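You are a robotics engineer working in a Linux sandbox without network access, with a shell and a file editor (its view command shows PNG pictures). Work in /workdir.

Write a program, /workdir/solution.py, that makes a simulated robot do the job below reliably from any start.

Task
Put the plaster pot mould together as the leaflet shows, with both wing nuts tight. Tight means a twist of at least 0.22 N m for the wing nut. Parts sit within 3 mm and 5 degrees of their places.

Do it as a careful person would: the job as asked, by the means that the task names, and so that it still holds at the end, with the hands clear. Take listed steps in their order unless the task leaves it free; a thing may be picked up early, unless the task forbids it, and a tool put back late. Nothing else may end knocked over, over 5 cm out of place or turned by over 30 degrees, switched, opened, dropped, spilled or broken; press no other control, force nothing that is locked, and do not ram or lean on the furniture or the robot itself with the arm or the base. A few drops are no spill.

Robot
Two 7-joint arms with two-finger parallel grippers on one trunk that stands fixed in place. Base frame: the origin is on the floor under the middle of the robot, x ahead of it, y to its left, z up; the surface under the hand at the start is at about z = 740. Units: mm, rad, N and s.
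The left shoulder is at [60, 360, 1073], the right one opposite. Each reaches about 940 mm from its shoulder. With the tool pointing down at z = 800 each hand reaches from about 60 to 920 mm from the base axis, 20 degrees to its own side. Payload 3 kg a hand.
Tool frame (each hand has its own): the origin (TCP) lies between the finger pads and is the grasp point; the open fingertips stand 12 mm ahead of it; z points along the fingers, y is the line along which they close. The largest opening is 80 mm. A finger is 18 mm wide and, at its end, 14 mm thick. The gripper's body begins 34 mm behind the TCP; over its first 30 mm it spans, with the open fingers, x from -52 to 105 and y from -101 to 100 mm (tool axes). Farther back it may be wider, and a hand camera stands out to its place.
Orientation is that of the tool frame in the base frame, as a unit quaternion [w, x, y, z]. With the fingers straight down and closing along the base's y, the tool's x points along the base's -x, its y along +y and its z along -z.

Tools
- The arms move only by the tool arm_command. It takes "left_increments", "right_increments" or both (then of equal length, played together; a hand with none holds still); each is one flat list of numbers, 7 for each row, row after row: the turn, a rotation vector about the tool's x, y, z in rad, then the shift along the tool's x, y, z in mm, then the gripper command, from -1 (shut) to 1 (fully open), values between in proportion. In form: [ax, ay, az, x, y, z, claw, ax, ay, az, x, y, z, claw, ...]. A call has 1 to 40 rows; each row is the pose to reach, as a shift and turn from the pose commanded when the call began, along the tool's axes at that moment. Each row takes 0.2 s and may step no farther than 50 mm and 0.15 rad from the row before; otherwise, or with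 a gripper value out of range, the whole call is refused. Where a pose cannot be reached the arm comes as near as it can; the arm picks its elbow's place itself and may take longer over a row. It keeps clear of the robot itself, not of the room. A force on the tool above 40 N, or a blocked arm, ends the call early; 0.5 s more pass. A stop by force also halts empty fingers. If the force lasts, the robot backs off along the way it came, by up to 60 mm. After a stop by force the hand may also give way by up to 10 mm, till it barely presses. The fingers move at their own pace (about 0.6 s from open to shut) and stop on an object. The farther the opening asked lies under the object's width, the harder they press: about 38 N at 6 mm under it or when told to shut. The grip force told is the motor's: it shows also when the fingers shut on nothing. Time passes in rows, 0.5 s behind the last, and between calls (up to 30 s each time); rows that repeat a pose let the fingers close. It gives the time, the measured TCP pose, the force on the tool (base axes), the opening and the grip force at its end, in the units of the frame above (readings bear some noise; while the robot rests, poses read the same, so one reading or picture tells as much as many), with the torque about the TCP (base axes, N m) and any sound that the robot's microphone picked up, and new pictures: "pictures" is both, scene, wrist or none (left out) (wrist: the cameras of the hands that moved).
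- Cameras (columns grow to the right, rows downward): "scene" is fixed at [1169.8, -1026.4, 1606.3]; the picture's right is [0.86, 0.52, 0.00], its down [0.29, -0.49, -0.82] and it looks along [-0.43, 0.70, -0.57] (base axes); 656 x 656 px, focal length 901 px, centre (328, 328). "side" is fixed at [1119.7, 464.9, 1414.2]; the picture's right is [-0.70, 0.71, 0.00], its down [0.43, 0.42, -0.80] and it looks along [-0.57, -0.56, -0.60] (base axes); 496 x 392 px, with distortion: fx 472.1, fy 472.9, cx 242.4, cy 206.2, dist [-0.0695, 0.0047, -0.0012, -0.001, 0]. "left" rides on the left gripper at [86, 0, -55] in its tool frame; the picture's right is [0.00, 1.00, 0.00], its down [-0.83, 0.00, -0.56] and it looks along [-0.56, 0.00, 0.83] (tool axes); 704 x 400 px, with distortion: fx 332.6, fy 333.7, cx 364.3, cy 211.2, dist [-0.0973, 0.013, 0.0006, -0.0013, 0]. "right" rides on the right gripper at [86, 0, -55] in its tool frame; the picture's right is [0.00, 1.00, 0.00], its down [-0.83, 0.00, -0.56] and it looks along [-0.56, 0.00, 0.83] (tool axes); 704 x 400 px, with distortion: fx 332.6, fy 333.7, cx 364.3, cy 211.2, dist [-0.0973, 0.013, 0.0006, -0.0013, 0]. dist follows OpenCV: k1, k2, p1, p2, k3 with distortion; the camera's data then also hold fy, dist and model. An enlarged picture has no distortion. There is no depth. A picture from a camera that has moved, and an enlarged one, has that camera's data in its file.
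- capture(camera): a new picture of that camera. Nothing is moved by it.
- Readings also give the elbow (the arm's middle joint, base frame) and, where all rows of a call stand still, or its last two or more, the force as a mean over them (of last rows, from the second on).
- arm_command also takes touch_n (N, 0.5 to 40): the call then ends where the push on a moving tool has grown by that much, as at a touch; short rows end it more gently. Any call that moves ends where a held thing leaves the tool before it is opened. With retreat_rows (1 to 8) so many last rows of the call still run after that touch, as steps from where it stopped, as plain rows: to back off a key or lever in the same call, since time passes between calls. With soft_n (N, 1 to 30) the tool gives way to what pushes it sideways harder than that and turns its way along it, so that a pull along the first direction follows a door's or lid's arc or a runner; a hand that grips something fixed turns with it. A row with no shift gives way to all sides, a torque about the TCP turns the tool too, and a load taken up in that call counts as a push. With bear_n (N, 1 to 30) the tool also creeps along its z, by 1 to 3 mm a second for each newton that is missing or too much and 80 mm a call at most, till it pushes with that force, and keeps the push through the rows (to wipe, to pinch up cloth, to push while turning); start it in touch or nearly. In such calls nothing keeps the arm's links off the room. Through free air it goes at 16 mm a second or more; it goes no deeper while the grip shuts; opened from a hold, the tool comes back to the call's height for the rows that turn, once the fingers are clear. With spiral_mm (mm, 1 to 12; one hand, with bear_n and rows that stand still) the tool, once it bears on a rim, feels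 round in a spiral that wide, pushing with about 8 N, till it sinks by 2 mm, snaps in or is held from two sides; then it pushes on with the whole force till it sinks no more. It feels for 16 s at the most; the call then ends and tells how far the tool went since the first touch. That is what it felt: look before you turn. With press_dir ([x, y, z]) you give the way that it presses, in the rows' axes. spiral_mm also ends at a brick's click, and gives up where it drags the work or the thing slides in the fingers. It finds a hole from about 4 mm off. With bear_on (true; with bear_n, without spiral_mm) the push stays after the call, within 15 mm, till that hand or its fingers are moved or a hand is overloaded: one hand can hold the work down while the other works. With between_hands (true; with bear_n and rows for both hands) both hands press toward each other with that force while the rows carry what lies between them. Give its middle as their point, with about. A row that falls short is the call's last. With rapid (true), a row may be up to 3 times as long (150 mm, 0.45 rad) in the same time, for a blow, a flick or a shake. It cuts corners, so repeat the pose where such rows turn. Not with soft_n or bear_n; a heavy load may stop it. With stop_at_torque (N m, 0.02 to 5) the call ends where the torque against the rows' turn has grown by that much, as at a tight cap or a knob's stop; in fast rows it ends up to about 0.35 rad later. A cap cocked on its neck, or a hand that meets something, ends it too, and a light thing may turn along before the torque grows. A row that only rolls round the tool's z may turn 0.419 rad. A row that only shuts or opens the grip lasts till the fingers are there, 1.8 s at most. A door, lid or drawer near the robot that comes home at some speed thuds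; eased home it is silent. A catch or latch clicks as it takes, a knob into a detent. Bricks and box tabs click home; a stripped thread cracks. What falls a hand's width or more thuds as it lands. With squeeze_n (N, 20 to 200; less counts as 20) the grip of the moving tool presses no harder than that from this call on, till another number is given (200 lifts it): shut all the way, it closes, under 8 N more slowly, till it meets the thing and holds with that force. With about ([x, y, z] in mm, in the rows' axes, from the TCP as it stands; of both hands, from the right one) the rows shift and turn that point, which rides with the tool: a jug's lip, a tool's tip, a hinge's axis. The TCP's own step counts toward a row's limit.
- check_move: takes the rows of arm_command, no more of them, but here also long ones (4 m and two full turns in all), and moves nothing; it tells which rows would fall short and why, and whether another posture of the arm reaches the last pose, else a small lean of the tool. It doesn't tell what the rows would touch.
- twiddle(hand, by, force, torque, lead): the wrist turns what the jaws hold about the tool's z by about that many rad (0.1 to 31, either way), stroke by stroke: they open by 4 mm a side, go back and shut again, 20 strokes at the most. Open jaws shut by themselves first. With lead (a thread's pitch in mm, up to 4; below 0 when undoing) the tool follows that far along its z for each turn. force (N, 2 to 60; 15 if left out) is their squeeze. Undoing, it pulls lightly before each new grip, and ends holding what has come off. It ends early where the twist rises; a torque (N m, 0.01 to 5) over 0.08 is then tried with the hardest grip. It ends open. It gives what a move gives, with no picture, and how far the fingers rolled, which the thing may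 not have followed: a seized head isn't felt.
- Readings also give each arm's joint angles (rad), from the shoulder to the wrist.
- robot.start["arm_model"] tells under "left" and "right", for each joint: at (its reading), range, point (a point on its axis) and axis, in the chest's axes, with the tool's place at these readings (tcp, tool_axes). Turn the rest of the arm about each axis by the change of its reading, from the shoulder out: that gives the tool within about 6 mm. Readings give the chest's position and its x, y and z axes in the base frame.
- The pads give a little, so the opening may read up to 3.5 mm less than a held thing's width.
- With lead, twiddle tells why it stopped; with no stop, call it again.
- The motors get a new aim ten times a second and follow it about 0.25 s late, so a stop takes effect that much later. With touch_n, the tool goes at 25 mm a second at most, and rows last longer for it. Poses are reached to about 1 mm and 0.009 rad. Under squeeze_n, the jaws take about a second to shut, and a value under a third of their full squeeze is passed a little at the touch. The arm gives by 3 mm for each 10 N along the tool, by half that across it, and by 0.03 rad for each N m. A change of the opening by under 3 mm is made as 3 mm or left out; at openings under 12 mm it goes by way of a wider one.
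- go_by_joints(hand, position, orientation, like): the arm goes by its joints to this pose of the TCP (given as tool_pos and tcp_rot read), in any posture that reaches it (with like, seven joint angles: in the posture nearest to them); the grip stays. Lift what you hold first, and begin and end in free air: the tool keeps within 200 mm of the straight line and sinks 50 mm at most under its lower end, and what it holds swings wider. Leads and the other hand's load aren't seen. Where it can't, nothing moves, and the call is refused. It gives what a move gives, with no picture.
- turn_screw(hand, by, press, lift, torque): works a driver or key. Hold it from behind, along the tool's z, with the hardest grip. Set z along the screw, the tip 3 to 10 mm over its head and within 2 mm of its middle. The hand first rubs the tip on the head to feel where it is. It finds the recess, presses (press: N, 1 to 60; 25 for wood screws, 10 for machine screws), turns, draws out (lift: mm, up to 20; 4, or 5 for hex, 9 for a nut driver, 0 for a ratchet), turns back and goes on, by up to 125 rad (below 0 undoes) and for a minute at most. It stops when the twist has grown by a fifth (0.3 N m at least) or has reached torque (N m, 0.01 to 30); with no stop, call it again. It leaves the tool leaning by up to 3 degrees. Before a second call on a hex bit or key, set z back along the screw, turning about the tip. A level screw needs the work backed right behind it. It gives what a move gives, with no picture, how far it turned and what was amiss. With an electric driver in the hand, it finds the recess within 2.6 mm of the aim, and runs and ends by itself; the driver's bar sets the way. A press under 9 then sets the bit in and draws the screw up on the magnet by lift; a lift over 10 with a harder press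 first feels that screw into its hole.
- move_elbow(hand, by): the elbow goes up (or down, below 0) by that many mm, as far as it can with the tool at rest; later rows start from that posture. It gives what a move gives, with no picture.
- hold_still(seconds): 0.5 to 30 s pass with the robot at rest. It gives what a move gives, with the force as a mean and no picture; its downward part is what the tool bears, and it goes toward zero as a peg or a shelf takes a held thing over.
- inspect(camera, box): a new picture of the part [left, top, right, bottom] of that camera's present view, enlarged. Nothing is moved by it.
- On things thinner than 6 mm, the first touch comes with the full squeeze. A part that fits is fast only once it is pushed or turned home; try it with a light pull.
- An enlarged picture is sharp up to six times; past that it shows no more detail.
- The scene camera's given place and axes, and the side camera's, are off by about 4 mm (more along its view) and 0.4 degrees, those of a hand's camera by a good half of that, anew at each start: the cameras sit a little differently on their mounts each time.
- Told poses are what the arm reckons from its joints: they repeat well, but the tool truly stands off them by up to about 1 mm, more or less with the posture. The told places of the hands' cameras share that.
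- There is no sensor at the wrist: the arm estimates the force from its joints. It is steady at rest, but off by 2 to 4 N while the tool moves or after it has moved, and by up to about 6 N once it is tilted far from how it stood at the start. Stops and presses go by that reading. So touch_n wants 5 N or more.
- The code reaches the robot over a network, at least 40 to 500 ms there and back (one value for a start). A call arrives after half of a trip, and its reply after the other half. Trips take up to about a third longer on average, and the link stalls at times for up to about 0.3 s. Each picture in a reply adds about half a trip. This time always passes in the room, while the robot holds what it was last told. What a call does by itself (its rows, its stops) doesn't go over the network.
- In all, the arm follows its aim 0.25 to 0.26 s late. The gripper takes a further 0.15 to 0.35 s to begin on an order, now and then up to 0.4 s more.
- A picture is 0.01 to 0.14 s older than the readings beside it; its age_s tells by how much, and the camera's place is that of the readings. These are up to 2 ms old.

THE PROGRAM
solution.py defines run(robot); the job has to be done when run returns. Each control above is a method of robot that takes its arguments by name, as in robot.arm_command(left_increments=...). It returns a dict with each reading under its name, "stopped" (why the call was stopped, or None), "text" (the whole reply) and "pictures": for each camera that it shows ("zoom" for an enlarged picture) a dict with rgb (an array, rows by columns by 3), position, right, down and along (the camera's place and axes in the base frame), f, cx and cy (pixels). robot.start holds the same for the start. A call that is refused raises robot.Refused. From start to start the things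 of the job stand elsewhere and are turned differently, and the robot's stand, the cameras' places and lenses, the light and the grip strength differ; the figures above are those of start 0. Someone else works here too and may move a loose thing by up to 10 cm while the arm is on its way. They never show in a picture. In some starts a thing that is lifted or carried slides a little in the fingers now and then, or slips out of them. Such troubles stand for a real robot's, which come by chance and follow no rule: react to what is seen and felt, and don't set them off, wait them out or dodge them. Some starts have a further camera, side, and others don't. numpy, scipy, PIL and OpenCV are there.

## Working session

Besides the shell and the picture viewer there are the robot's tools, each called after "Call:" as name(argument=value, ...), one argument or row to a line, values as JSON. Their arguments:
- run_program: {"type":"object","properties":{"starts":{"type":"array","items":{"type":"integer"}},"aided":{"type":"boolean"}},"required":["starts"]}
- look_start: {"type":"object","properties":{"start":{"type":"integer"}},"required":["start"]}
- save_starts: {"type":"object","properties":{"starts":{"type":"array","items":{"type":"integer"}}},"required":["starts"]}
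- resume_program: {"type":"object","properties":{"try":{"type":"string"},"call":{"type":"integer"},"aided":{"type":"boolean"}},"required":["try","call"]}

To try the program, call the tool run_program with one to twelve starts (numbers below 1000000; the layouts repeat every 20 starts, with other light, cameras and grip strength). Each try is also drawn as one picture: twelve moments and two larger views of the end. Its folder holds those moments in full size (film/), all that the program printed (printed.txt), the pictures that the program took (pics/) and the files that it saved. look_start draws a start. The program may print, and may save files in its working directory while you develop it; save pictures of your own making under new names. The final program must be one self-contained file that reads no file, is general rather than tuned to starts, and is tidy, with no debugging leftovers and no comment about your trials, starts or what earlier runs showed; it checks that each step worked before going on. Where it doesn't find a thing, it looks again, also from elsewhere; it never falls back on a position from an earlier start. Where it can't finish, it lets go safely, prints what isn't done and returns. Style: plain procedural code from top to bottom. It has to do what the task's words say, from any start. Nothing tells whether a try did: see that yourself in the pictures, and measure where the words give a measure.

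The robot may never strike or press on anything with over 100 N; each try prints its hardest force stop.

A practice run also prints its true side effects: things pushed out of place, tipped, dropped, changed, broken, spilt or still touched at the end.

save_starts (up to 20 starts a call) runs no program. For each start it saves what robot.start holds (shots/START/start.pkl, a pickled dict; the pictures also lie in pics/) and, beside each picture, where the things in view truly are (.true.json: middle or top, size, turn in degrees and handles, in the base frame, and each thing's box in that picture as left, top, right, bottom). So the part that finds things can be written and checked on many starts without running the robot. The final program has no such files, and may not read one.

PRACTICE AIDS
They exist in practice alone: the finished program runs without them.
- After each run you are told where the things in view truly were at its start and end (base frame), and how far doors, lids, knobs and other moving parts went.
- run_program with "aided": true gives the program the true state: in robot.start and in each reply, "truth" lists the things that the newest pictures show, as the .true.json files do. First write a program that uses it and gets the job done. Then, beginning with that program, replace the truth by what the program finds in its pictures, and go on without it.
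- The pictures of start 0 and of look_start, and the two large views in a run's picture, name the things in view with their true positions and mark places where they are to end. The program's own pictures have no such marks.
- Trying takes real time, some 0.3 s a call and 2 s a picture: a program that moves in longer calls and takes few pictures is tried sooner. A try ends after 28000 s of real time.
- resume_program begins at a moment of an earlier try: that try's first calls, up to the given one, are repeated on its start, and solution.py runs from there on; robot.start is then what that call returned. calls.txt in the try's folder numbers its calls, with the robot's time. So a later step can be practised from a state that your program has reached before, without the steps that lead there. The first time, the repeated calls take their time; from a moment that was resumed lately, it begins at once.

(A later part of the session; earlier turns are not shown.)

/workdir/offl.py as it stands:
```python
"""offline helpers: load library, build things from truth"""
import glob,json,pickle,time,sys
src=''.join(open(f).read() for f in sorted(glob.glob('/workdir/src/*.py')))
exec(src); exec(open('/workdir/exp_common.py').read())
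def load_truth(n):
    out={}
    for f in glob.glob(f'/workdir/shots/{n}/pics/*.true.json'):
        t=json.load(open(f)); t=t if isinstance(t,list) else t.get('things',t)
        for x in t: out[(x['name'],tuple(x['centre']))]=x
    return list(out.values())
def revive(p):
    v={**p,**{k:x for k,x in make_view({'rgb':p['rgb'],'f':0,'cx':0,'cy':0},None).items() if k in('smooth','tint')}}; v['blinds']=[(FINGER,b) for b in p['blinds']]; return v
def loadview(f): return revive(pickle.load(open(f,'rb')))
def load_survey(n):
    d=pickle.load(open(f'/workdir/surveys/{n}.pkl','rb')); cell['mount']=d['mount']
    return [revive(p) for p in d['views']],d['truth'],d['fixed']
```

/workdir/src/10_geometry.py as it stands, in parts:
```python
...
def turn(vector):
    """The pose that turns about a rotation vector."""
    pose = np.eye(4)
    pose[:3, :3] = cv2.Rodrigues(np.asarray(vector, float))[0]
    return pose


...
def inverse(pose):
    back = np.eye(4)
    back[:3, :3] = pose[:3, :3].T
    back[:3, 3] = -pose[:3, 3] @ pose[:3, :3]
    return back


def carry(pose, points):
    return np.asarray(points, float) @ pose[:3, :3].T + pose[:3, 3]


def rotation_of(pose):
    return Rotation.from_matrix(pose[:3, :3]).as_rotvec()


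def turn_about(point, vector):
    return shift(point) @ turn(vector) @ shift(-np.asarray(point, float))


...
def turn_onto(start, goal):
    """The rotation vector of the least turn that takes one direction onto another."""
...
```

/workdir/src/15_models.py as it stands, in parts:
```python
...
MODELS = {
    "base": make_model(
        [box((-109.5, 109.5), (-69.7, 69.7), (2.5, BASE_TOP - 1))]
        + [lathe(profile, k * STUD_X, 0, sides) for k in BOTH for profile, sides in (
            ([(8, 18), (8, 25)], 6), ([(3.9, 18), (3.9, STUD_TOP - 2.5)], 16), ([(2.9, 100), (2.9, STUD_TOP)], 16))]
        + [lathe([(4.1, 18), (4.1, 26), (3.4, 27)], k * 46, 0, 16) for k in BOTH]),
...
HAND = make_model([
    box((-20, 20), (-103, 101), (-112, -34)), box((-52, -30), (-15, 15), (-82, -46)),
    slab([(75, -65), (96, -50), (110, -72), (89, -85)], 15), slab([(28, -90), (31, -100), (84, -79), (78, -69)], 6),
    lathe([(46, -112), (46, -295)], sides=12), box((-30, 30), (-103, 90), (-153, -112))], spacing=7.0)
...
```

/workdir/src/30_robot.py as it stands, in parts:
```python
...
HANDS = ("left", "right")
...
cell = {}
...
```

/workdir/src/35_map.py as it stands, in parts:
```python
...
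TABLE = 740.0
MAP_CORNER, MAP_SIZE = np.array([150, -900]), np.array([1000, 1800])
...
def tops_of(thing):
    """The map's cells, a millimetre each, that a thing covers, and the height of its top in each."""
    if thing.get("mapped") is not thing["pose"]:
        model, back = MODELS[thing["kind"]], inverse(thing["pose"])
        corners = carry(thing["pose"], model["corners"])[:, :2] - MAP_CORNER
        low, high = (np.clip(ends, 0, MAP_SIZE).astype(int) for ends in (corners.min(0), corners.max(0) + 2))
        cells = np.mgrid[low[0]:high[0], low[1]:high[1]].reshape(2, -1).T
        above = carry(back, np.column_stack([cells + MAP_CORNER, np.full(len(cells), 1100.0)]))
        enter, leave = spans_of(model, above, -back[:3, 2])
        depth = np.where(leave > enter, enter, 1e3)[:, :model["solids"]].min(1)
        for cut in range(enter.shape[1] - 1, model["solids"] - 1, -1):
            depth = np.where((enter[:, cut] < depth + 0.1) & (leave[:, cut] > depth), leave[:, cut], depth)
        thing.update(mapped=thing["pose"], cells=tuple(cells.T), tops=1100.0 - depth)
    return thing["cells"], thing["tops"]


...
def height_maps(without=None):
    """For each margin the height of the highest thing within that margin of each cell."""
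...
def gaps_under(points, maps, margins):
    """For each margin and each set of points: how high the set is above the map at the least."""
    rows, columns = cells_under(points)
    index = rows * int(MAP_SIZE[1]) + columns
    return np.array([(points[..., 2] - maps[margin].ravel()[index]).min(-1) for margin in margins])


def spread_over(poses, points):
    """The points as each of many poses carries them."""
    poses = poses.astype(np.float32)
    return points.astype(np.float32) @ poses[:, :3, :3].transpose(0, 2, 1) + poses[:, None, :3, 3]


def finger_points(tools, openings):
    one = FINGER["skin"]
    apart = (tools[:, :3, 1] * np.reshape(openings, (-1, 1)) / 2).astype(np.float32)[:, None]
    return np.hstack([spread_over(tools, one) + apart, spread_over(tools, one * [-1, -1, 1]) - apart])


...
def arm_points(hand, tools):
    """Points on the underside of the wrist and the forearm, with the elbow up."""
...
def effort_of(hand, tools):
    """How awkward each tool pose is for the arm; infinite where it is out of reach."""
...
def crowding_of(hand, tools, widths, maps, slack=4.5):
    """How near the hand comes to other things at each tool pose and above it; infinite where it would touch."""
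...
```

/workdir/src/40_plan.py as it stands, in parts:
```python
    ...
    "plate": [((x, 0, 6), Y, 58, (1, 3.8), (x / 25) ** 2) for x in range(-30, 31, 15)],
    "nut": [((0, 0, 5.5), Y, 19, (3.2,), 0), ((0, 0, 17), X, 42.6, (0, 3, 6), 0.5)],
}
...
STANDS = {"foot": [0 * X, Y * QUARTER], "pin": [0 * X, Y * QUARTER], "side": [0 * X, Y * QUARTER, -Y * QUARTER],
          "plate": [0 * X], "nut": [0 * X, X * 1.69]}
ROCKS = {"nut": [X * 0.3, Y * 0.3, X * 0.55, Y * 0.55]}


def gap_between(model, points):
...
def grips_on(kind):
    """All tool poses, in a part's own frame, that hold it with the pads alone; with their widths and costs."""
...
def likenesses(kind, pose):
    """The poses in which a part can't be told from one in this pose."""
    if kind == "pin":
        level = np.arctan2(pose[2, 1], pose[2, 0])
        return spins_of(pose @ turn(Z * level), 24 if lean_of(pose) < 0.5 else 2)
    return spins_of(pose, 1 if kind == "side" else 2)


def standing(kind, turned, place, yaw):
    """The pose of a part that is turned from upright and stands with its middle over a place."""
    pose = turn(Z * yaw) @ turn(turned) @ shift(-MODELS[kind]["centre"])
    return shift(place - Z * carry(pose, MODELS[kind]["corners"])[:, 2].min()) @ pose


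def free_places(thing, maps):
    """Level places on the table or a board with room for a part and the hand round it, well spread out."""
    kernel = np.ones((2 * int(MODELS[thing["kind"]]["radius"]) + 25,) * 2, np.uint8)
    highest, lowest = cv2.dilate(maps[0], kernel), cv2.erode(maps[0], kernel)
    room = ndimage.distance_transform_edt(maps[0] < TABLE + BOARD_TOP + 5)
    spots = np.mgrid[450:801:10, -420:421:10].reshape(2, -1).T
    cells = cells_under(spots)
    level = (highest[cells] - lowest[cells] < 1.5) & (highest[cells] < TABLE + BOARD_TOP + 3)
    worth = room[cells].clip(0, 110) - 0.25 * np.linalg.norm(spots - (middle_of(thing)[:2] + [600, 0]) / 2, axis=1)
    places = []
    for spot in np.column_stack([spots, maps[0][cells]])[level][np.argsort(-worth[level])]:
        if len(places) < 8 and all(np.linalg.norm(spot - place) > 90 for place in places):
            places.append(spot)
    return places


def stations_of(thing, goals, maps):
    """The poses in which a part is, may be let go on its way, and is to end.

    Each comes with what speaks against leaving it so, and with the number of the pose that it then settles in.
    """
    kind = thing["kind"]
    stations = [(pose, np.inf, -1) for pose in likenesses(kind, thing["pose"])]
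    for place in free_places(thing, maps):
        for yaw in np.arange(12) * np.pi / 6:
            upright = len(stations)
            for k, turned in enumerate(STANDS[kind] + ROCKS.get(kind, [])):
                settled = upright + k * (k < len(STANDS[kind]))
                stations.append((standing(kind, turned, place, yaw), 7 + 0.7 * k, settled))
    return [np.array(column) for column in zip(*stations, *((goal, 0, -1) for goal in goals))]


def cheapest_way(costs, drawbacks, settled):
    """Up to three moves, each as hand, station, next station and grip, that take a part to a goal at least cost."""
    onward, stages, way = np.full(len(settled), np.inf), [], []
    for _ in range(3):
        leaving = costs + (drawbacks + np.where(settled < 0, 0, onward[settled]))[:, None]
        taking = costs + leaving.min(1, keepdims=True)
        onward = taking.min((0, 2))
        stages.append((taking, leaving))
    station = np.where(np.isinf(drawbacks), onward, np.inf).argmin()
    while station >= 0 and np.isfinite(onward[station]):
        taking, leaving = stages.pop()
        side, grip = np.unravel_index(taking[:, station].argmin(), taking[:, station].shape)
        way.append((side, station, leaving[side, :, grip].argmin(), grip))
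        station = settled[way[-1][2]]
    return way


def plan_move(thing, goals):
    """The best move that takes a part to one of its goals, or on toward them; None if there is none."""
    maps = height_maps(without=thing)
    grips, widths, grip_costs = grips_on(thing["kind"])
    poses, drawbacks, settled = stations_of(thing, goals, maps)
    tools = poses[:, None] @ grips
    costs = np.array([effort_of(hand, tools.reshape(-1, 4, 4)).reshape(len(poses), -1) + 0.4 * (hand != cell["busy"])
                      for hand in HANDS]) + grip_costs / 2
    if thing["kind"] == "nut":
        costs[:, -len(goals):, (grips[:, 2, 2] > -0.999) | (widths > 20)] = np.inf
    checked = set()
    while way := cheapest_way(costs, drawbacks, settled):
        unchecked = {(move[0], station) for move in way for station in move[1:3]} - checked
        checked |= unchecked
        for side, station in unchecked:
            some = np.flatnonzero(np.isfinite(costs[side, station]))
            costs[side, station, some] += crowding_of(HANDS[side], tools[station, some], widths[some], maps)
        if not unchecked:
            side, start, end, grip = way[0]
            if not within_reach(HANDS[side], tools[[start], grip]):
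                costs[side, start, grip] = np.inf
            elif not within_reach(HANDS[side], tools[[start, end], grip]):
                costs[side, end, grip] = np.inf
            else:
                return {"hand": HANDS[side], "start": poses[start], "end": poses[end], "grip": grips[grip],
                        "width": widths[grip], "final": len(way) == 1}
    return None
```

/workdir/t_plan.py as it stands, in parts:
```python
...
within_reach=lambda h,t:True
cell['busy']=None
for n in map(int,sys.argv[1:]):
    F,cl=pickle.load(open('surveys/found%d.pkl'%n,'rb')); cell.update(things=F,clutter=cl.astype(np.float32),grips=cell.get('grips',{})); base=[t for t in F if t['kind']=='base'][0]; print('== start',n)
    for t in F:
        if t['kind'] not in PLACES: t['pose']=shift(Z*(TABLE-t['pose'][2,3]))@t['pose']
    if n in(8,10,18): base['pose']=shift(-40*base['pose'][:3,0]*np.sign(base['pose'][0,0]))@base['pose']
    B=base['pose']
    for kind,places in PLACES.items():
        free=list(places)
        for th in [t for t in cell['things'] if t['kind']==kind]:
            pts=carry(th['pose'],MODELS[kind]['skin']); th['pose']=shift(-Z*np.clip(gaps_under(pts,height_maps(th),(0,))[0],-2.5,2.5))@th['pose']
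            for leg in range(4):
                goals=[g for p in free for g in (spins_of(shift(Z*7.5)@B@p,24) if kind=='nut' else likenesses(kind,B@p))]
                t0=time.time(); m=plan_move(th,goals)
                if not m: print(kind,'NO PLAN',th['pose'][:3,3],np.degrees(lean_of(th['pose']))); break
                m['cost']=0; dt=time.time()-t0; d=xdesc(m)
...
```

```bash
cd /workdir; cat > t_p2.py <<'E'
exec(open('/workdir/t_plan.py').read().replace("if not m: print(kind,'NO PLAN'","if not m: dbg(th,goals); print(kind,'NO PLAN'").replace("cell['busy']=None","""cell['busy']=None
def dbg(th,goals):
    maps=height_maps(th); G,W,C=grips_on(th['kind'])
    for name,P in (('pick',likenesses(th['kind'],th['pose'])[:1]),('goal',goals[:1])):
        T=P[0]@G
        for h in HANDS:
            e=effort_of(h,T); ok=np.flatnonzero(np.isfinite(e))
            if not len(ok): print(name,h,'none'); continue
            f=np.hstack([finger_points(T[ok],W[ok]+2*g) for g in(.5,4.5)]); b=np.hstack([spread_over(T[ok],HAND['skin']),arm_points(h,T[ok])])
            gf=gaps_under(f,maps,(1,))[0]; gb=gaps_under(b,maps,(4,))[0]; good=(gf>=.8)&(gb>=4)
            print(name,h,len(ok),'fingers ok',(gf>=.8).sum(),'body ok',(gb>=4).sum(),'both',good.sum(),'widths',np.unique(W[ok][good]))
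            for i in np.argsort(-np.minimum(gf-.8,gb-4)+.01*e[ok])[:2]: print('    ',W[ok][i],G[ok][i][:3,3].round(),'lean %.0f e %.1f gf %.1f gb %.1f'%(np.degrees(np.arccos(-T[ok][i][2,2])),e[ok][i],gf[i],gb[i]))
    print(th['pose'][:3,:3].round(2).tolist())
"""))
E
export OMP_NUM_THREADS=1; (python3 t_p2.py 2 6 10 > tmp/a.txt 2>&1 & python3 t_p2.py 3 14 > tmp/b.txt 2>&1; wait); cat tmp/a.txt tmp/b.txt | sed 's/  */ /g' | grep -v "^pin\|^nut [0-9]"
```

```text
== start 2
pick left 87 fingers ok 87 body ok 73 both 73 widths [14.5 29. ]
 14.5 [26. 22. 44.] lean 14 e 3.8 gf 32.9 gb 63.9
 14.5 [26. 22. 44.] lean 14 e 4.0 gf 32.9 gb 63.5
pick right none
goal left 236 fingers ok 0 body ok 109 both 0 widths []
 14.5 [-23. 22. 44.] lean 7 e 0.8 gf -0.4 gb 29.3
 14.5 [-23. 22. 44.] lean 7 e 1.0 gf -0.4 gb 15.3
goal right 144 fingers ok 0 body ok 64 both 0 widths []
 14.5 [-23. 22. 44.] lean 7 e 3.9 gf -0.4 gb 29.3
 14.5 [-23. 22. 44.] lean 7 e 4.1 gf -0.4 gb 15.3
[[-0.42, 0.88, 0.22], [-0.9, -0.43, 0.01], [0.1, -0.19, 0.98]]
side NO PLAN [808.29 482.9 751.6 ] 12.558496010227374
== start 6
pick left 72 fingers ok 0 body ok 50 both 0 widths []
 42.6 [ 0. 12. 15.] lean 12 e 1.1 gf -1.1 gb 31.5
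 42.6 [ 0. 12. 15.] lean 12 e 1.1 gf -1.1 gb 31.9
pick right 108 fingers ok 0 body ok 52 both 0 widths []
 42.6 [ 0. 12. 15.] lean 12 e 0.8 gf -1.1 gb 31.9
 42.6 [ 0. 12. 15.] lean 12 e 1.2 gf -1.1 gb 31.5
goal left 71 fingers ok 71 body ok 63 both 63 widths [19. 42.6]
 42.6 [ 0. 0. 29.] lean 0 e 0.9 gf 24.5 gb 62.8
 42.6 [ 0. -2. 29.] lean 7 e 0.9 gf 23.6 gb 63.2
goal right 31 fingers ok 31 body ok 23 both 23 widths [19. 42.6]
 42.6 [ 0. 9. 26.] lean 45 e 5.6 gf 19.7 gb 57.7
 42.6 [ 0. 10. 24.] lean 53 e 6.1 gf 18.9 gb 57.3
[[-0.03, -0.15, -0.99], [-0.98, 0.2, -0.0], [0.2, 0.97, -0.15]]
nut NO PLAN [ 575.37 -208.21 749.74] 98.87134711789011
== start 10
pick left none
pick right none
goal left 285 fingers ok 285 body ok 60 both 60 widths [58]
 58 [-45. 0. 21.] lean 0 e 0.8 gf 10.0 gb 18.6
 58 [-30. 0. 21.] lean 0 e 0.8 gf 10.0 gb 14.0
goal right 261 fingers ok 261 body ok 56 both 56 widths [58]
 58 [-45. 0. 21.] lean 0 e 0.9 gf 10.0 gb 18.6
 58 [-30. 0. 21.] lean 0 e 0.9 gf 10.0 gb 14.0
[[0.19, -0.96, 0.2], [0.98, 0.19, -0.01], [-0.03, 0.2, 0.98]]
foot NO PLAN [832.1 355.06 747.47] 11.589021257127284
pick left 132 fingers ok 132 body ok 100 both 100 widths [14.5 29. ]
 14.5 [-24. 22. 44.] lean 0 e 1.5 gf 32.0 gb 39.3
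 14.5 [-25. 22. 44.] lean 8 e 1.3 gf 31.1 gb 43.7
pick right none
goal left 206 fingers ok 0 body ok 109 both 0 widths []
 14.5 [26. 22. 44.] lean 15 e 1.7 gf -8.4 gb 14.7
 14.5 [26. 22. 44.] lean 15 e 2.3 gf -8.4 gb 20.2
goal right 182 fingers ok 0 body ok 99 both 0 widths []
 14.5 [25. 22. 44.] lean 8 e 2.7 gf -8.9 gb 17.4
 14.5 [25. 22. 44.] lean 8 e 2.8 gf -8.9 gb 23.8
[[0.13, 0.99, -0.0], [-0.99, 0.13, 0.0], [0.0, 0.0, 1.0]]
side NO PLAN [781.12 183.94 749.06] 0.2534471933028563
== start 3
pick left 162 fingers ok 162 body ok 162 both 162 widths [14.5 29. ]
 14.5 [24. 22. 44.] lean 0 e 2.3 gf 31.9 gb 55.2
 14.5 [-24. 22. 44.] lean 0 e 2.3 gf 31.9 gb 70.2
pick right 121 fingers ok 121 body ok 107 both 107 widths [14.5 29. ]
 14.5 [24. 22. 44.] lean 0 e 0.7 gf 31.9 gb 55.2
 14.5 [-24. 22. 44.] lean 0 e 0.7 gf 31.9 gb 77.8
goal left 222 fingers ok 0 body ok 111 both 0 widths []
 14.5 [-22. 22. 44.] lean 15 e 1.0 gf -8.6 gb 25.7
 14.5 [-22. 22. 44.] lean 15 e 1.1 gf -8.6 gb 4.0
goal right 194 fingers ok 0 body ok 108 both 0 widths []
 14.5 [-22. 22. 44.] lean 15 e 1.0 gf -8.6 gb 4.0
 14.5 [-22. 22. 44.] lean 15 e 1.9 gf -8.6 gb 25.7
[[0.68, -0.73, -0.0], [0.73, 0.68, -0.0], [0.0, -0.0, 1.0]]
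side NO PLAN [ 621.53 -197.85 749.33] 0.17961797787000575
== start 14
pick left 42 fingers ok 0 body ok 21 both 0 widths []
 42.6 [ 0. 12. 19.] lean 20 e 3.9 gf -2.6 gb 25.4
 42.6 [ 0. 12. 19.] lean 20 e 4.4 gf -2.6 gb 25.0
pick right 108 fingers ok 0 body ok 54 both 0 widths []
 42.6 [ 0. 12. 15.] lean 11 e 0.7 gf -0.9 gb 29.0
 42.6 [ 0. 12. 15.] lean 11 e 2.4 gf -0.9 gb 29.4
goal left 58 fingers ok 58 body ok 51 both 51 widths [19. 42.6]
 42.6 [ 0. 0. 29.] lean 0 e 1.6 gf 24.5 gb 62.8
 42.6 [ 0. -2. 29.] lean 7 e 1.1 gf 23.6 gb 63.2
goal right 75 fingers ok 75 body ok 68 both 68 widths [19. 42.6]
 42.6 [ 0. 0. 29.] lean 0 e 1.5 gf 24.5 gb 62.8
 42.6 [ 0. 2. 29.] lean 8 e 1.2 gf 23.6 gb 63.2
[[0.2, -0.11, -0.97], [-0.96, -0.22, -0.17], [-0.2, 0.97, -0.15]]
nut NO PLAN [ 524.43 -259.95 749.7 ] 98.64856268805153
```

```bash
cd /workdir; python3 - <<'E'
p='src/35_map.py'; s=open(p).read()
s=s.replace('''        thing.update(mapped''','''        depth[depth > np.where(leave > enter, leave, 0)[:, :model["solids"]].max(1) - 0.1] = 1e3
        thing.update(mapped''')
open(p,'w').write(s)
p='src/40_plan.py'; s=open(p).read()
s=s.replace('''def free_places(''','''def angle_between(pose, other):
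    return float(np.linalg.norm(rotation_of(inverse(pose) @ other)))


def levelled(kind, pose):
    """The nearest pose with the same middle in which a part could rest on level ground."""
    rests = [turn(rest) for rest in RESTS.get(kind, [0 * X])]
    turns = [turn_onto(like[:3, :3] @ rest[2, :3], Z) for like in likenesses(kind, pose) for rest in rests]
    return turn_about(carry(pose, MODELS[kind]["centre"]), min(turns, key=np.linalg.norm)) @ pose


def free_places(''')
a=s.index("def stations_of"); b=s.index("    if thing[\"kind\"] == \"nut\":\n        costs")
s=s[:a]+'''def stations_of(thing, goals, maps):
    """The poses in which a part may be taken up, let go on its way, and left for good.

    Each comes with what speaks against it, and with START, GOAL or the number of the pose that the part settles in.
    """
    kind = thing["kind"]
    stations = [(start, 12 * angle_between(pose, start), START)
                for pose in likenesses(kind, thing["pose"]) for start in (pose, levelled(kind, pose))]
    for place in free_places(thing, maps):
        for yaw in np.arange(12) * np.pi / 6:
            upright = len(stations)
            for k, turned in enumerate(STANDS[kind] + ROCKS.get(kind, [])):
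                stations.append((standing(kind, turned, place, yaw), 3.5 + 0.7 * k, upright + k * (k < len(STANDS[kind]))))
    return [np.array(column) for column in zip(*stations, *((goal, 0, GOAL) for goal in goals))]


def cheapest_way(costs, settled):
    """Up to three moves, each as hand, station, next station and grip, that take a part to a goal at least cost."""
    onward, stages, way = np.full(len(settled), np.inf), [], []
    for _ in range(3):
        leaving = costs + np.select([settled == START, settled == GOAL], [np.inf, 0], onward[settled])[:, None]
        taking = costs + leaving.min(1, keepdims=True)
        onward = taking.min((0, 2))
        stages.append((taking, leaving))
    station = np.where(settled == START, onward, np.inf).argmin()
    while station != GOAL and np.isfinite(onward[station]):
        taking, leaving = stages.pop()
        side, grip = np.unravel_index(taking[:, station].argmin(), taking[:, station].shape)
        way.append((side, station, leaving[side, :, grip].argmin(), grip))
        station = settled[way[-1][2]]
    return way


def plan_move(thing, goals):
    """The best move that takes a part to one of its goals, or on toward them; None if there is none."""
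    maps = height_maps(without=thing)
    grips, widths, grip_costs = grips_on(thing["kind"])
    poses, drawbacks, settled = stations_of(thing, goals, maps)
    tools = poses[:, None] @ grips
    costs = np.array([effort_of(hand, tools.reshape(-1, 4, 4)).reshape(len(poses), -1) + 0.4 * (hand != cell["busy"])
                      for hand in HANDS]) + drawbacks[:, None] + grip_costs / 2
'''+s[b:]
s=s.replace("cheapest_way(costs, drawbacks, settled)","cheapest_way(costs, settled)")
s=s.replace('''ROCKS = {''','''ROCKS = {''').replace('''Y * 0.55]}
''','''Y * 0.55]}
GOAL, START = -1, -2
''')
s=s.replace('''((0, 0, 17), X, 42.6, (0, 3, 6), 0.5)],''','''((0, 0, 17), X, 42.6, (0, 3, 6), 0.5), ((0, 0, 7.5), Z, 15, (3, 6), 3.0)],''')
open(p,'w').write(s)
E
cat > t_p3.py <<'E'
exec(open('/workdir/offl.py').read())
cell.update(things=[],clutter=np.full(MAP_SIZE,TABLE,np.float32),grips={}); maps=height_maps()
G,W,C=grips_on('nut'); print(len(G),np.unique(W,return_counts=True))
for rest in (X*1.69,0*X,X*.3,X*.55):
    T=standing('nut',rest,[600,-200,740],0)@G; ok=np.flatnonzero((W>40)&(-T[:,2,2]>.3))
    cr=crowding_of('right',T[ok],W[ok],maps); L=np.degrees(np.arccos(-T[ok,2,2].clip(-1,1)))*np.sign(T[ok,2,0])
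    print(rest,[(round(l),round(c,1),int(x)) for l,c,x in sorted(zip(L,C[ok],cr)) if np.isfinite(x) and (l<-15 or l>40)][::2])
E
python3 t_p3.py
```

```text
416 (array([15. , 19. , 42.6]), array([ 32,  96, 288]))
[1.69 0.   0.  ] [(-31, np.float64(1.1), 2), (-29, np.float64(1.1), 1), (-23, np.float64(1.1), 0), (-22, np.float64(1.1), 0), (-16, np.float64(1.1), 0), (44, np.float64(1.7), 0)]
[0. 0. 0.] [(-38, np.float64(1.1), 3), (-38, np.float64(1.1), 3), (-30, np.float64(0.5), 0), (-30, np.float64(1.7), 0), (-30, np.float64(1.1), 0), (-23, np.float64(0.5), 0), (-23, np.float64(1.7), 0), (-22, np.float64(1.1), 0), (-15, np.float64(0.5), 0), (-15, np.float64(1.7), 0), (45, np.float64(1.1), 0), (45, np.float64(0.5), 0), (45, np.float64(1.7), 0), (52, np.float64(1.1), 1), (53, np.float64(0.5), 1), (53, np.float64(1.7), 1)]
[0.3 0.  0. ] [(-40, np.float64(1.7), 3), (-35, np.float64(1.1), 1), (-32, np.float64(0.5), 0), (-32, np.float64(1.7), 0), (-28, np.float64(1.1), 0), (-25, np.float64(0.5), 0), (-25, np.float64(1.7), 0), (-20, np.float64(1.1), 0), (-17, np.float64(0.5), 0), (-17, np.float64(1.7), 0), (43, np.float64(1.1), 0), (47, np.float64(0.5), 0), (47, np.float64(1.7), 0), (50, np.float64(1.1), 0), (55, np.float64(0.5), 3), (55, np.float64(1.7), 1), (58, np.float64(1.7), 3)]
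[0.55 0.   0.  ] [(-39, np.float64(1.1), 3), (-36, np.float64(0.5), 1), (-36, np.float64(1.7), 0), (-32, np.float64(1.1), 0), (-28, np.float64(0.5), 0), (-28, np.float64(1.7), 0), (-24, np.float64(1.1), 0), (-21, np.float64(0.5), 0), (-21, np.float64(1.7), 0), (-17, np.float64(1.1), 0), (43, np.float64(0.5), 0), (43, np.float64(1.7), 0), (47, np.float64(1.1), 0), (51, np.float64(0.5), 1), (51, np.float64(1.7), 0), (54, np.float64(1.1), 1), (58, np.float64(1.1), 3)]
```

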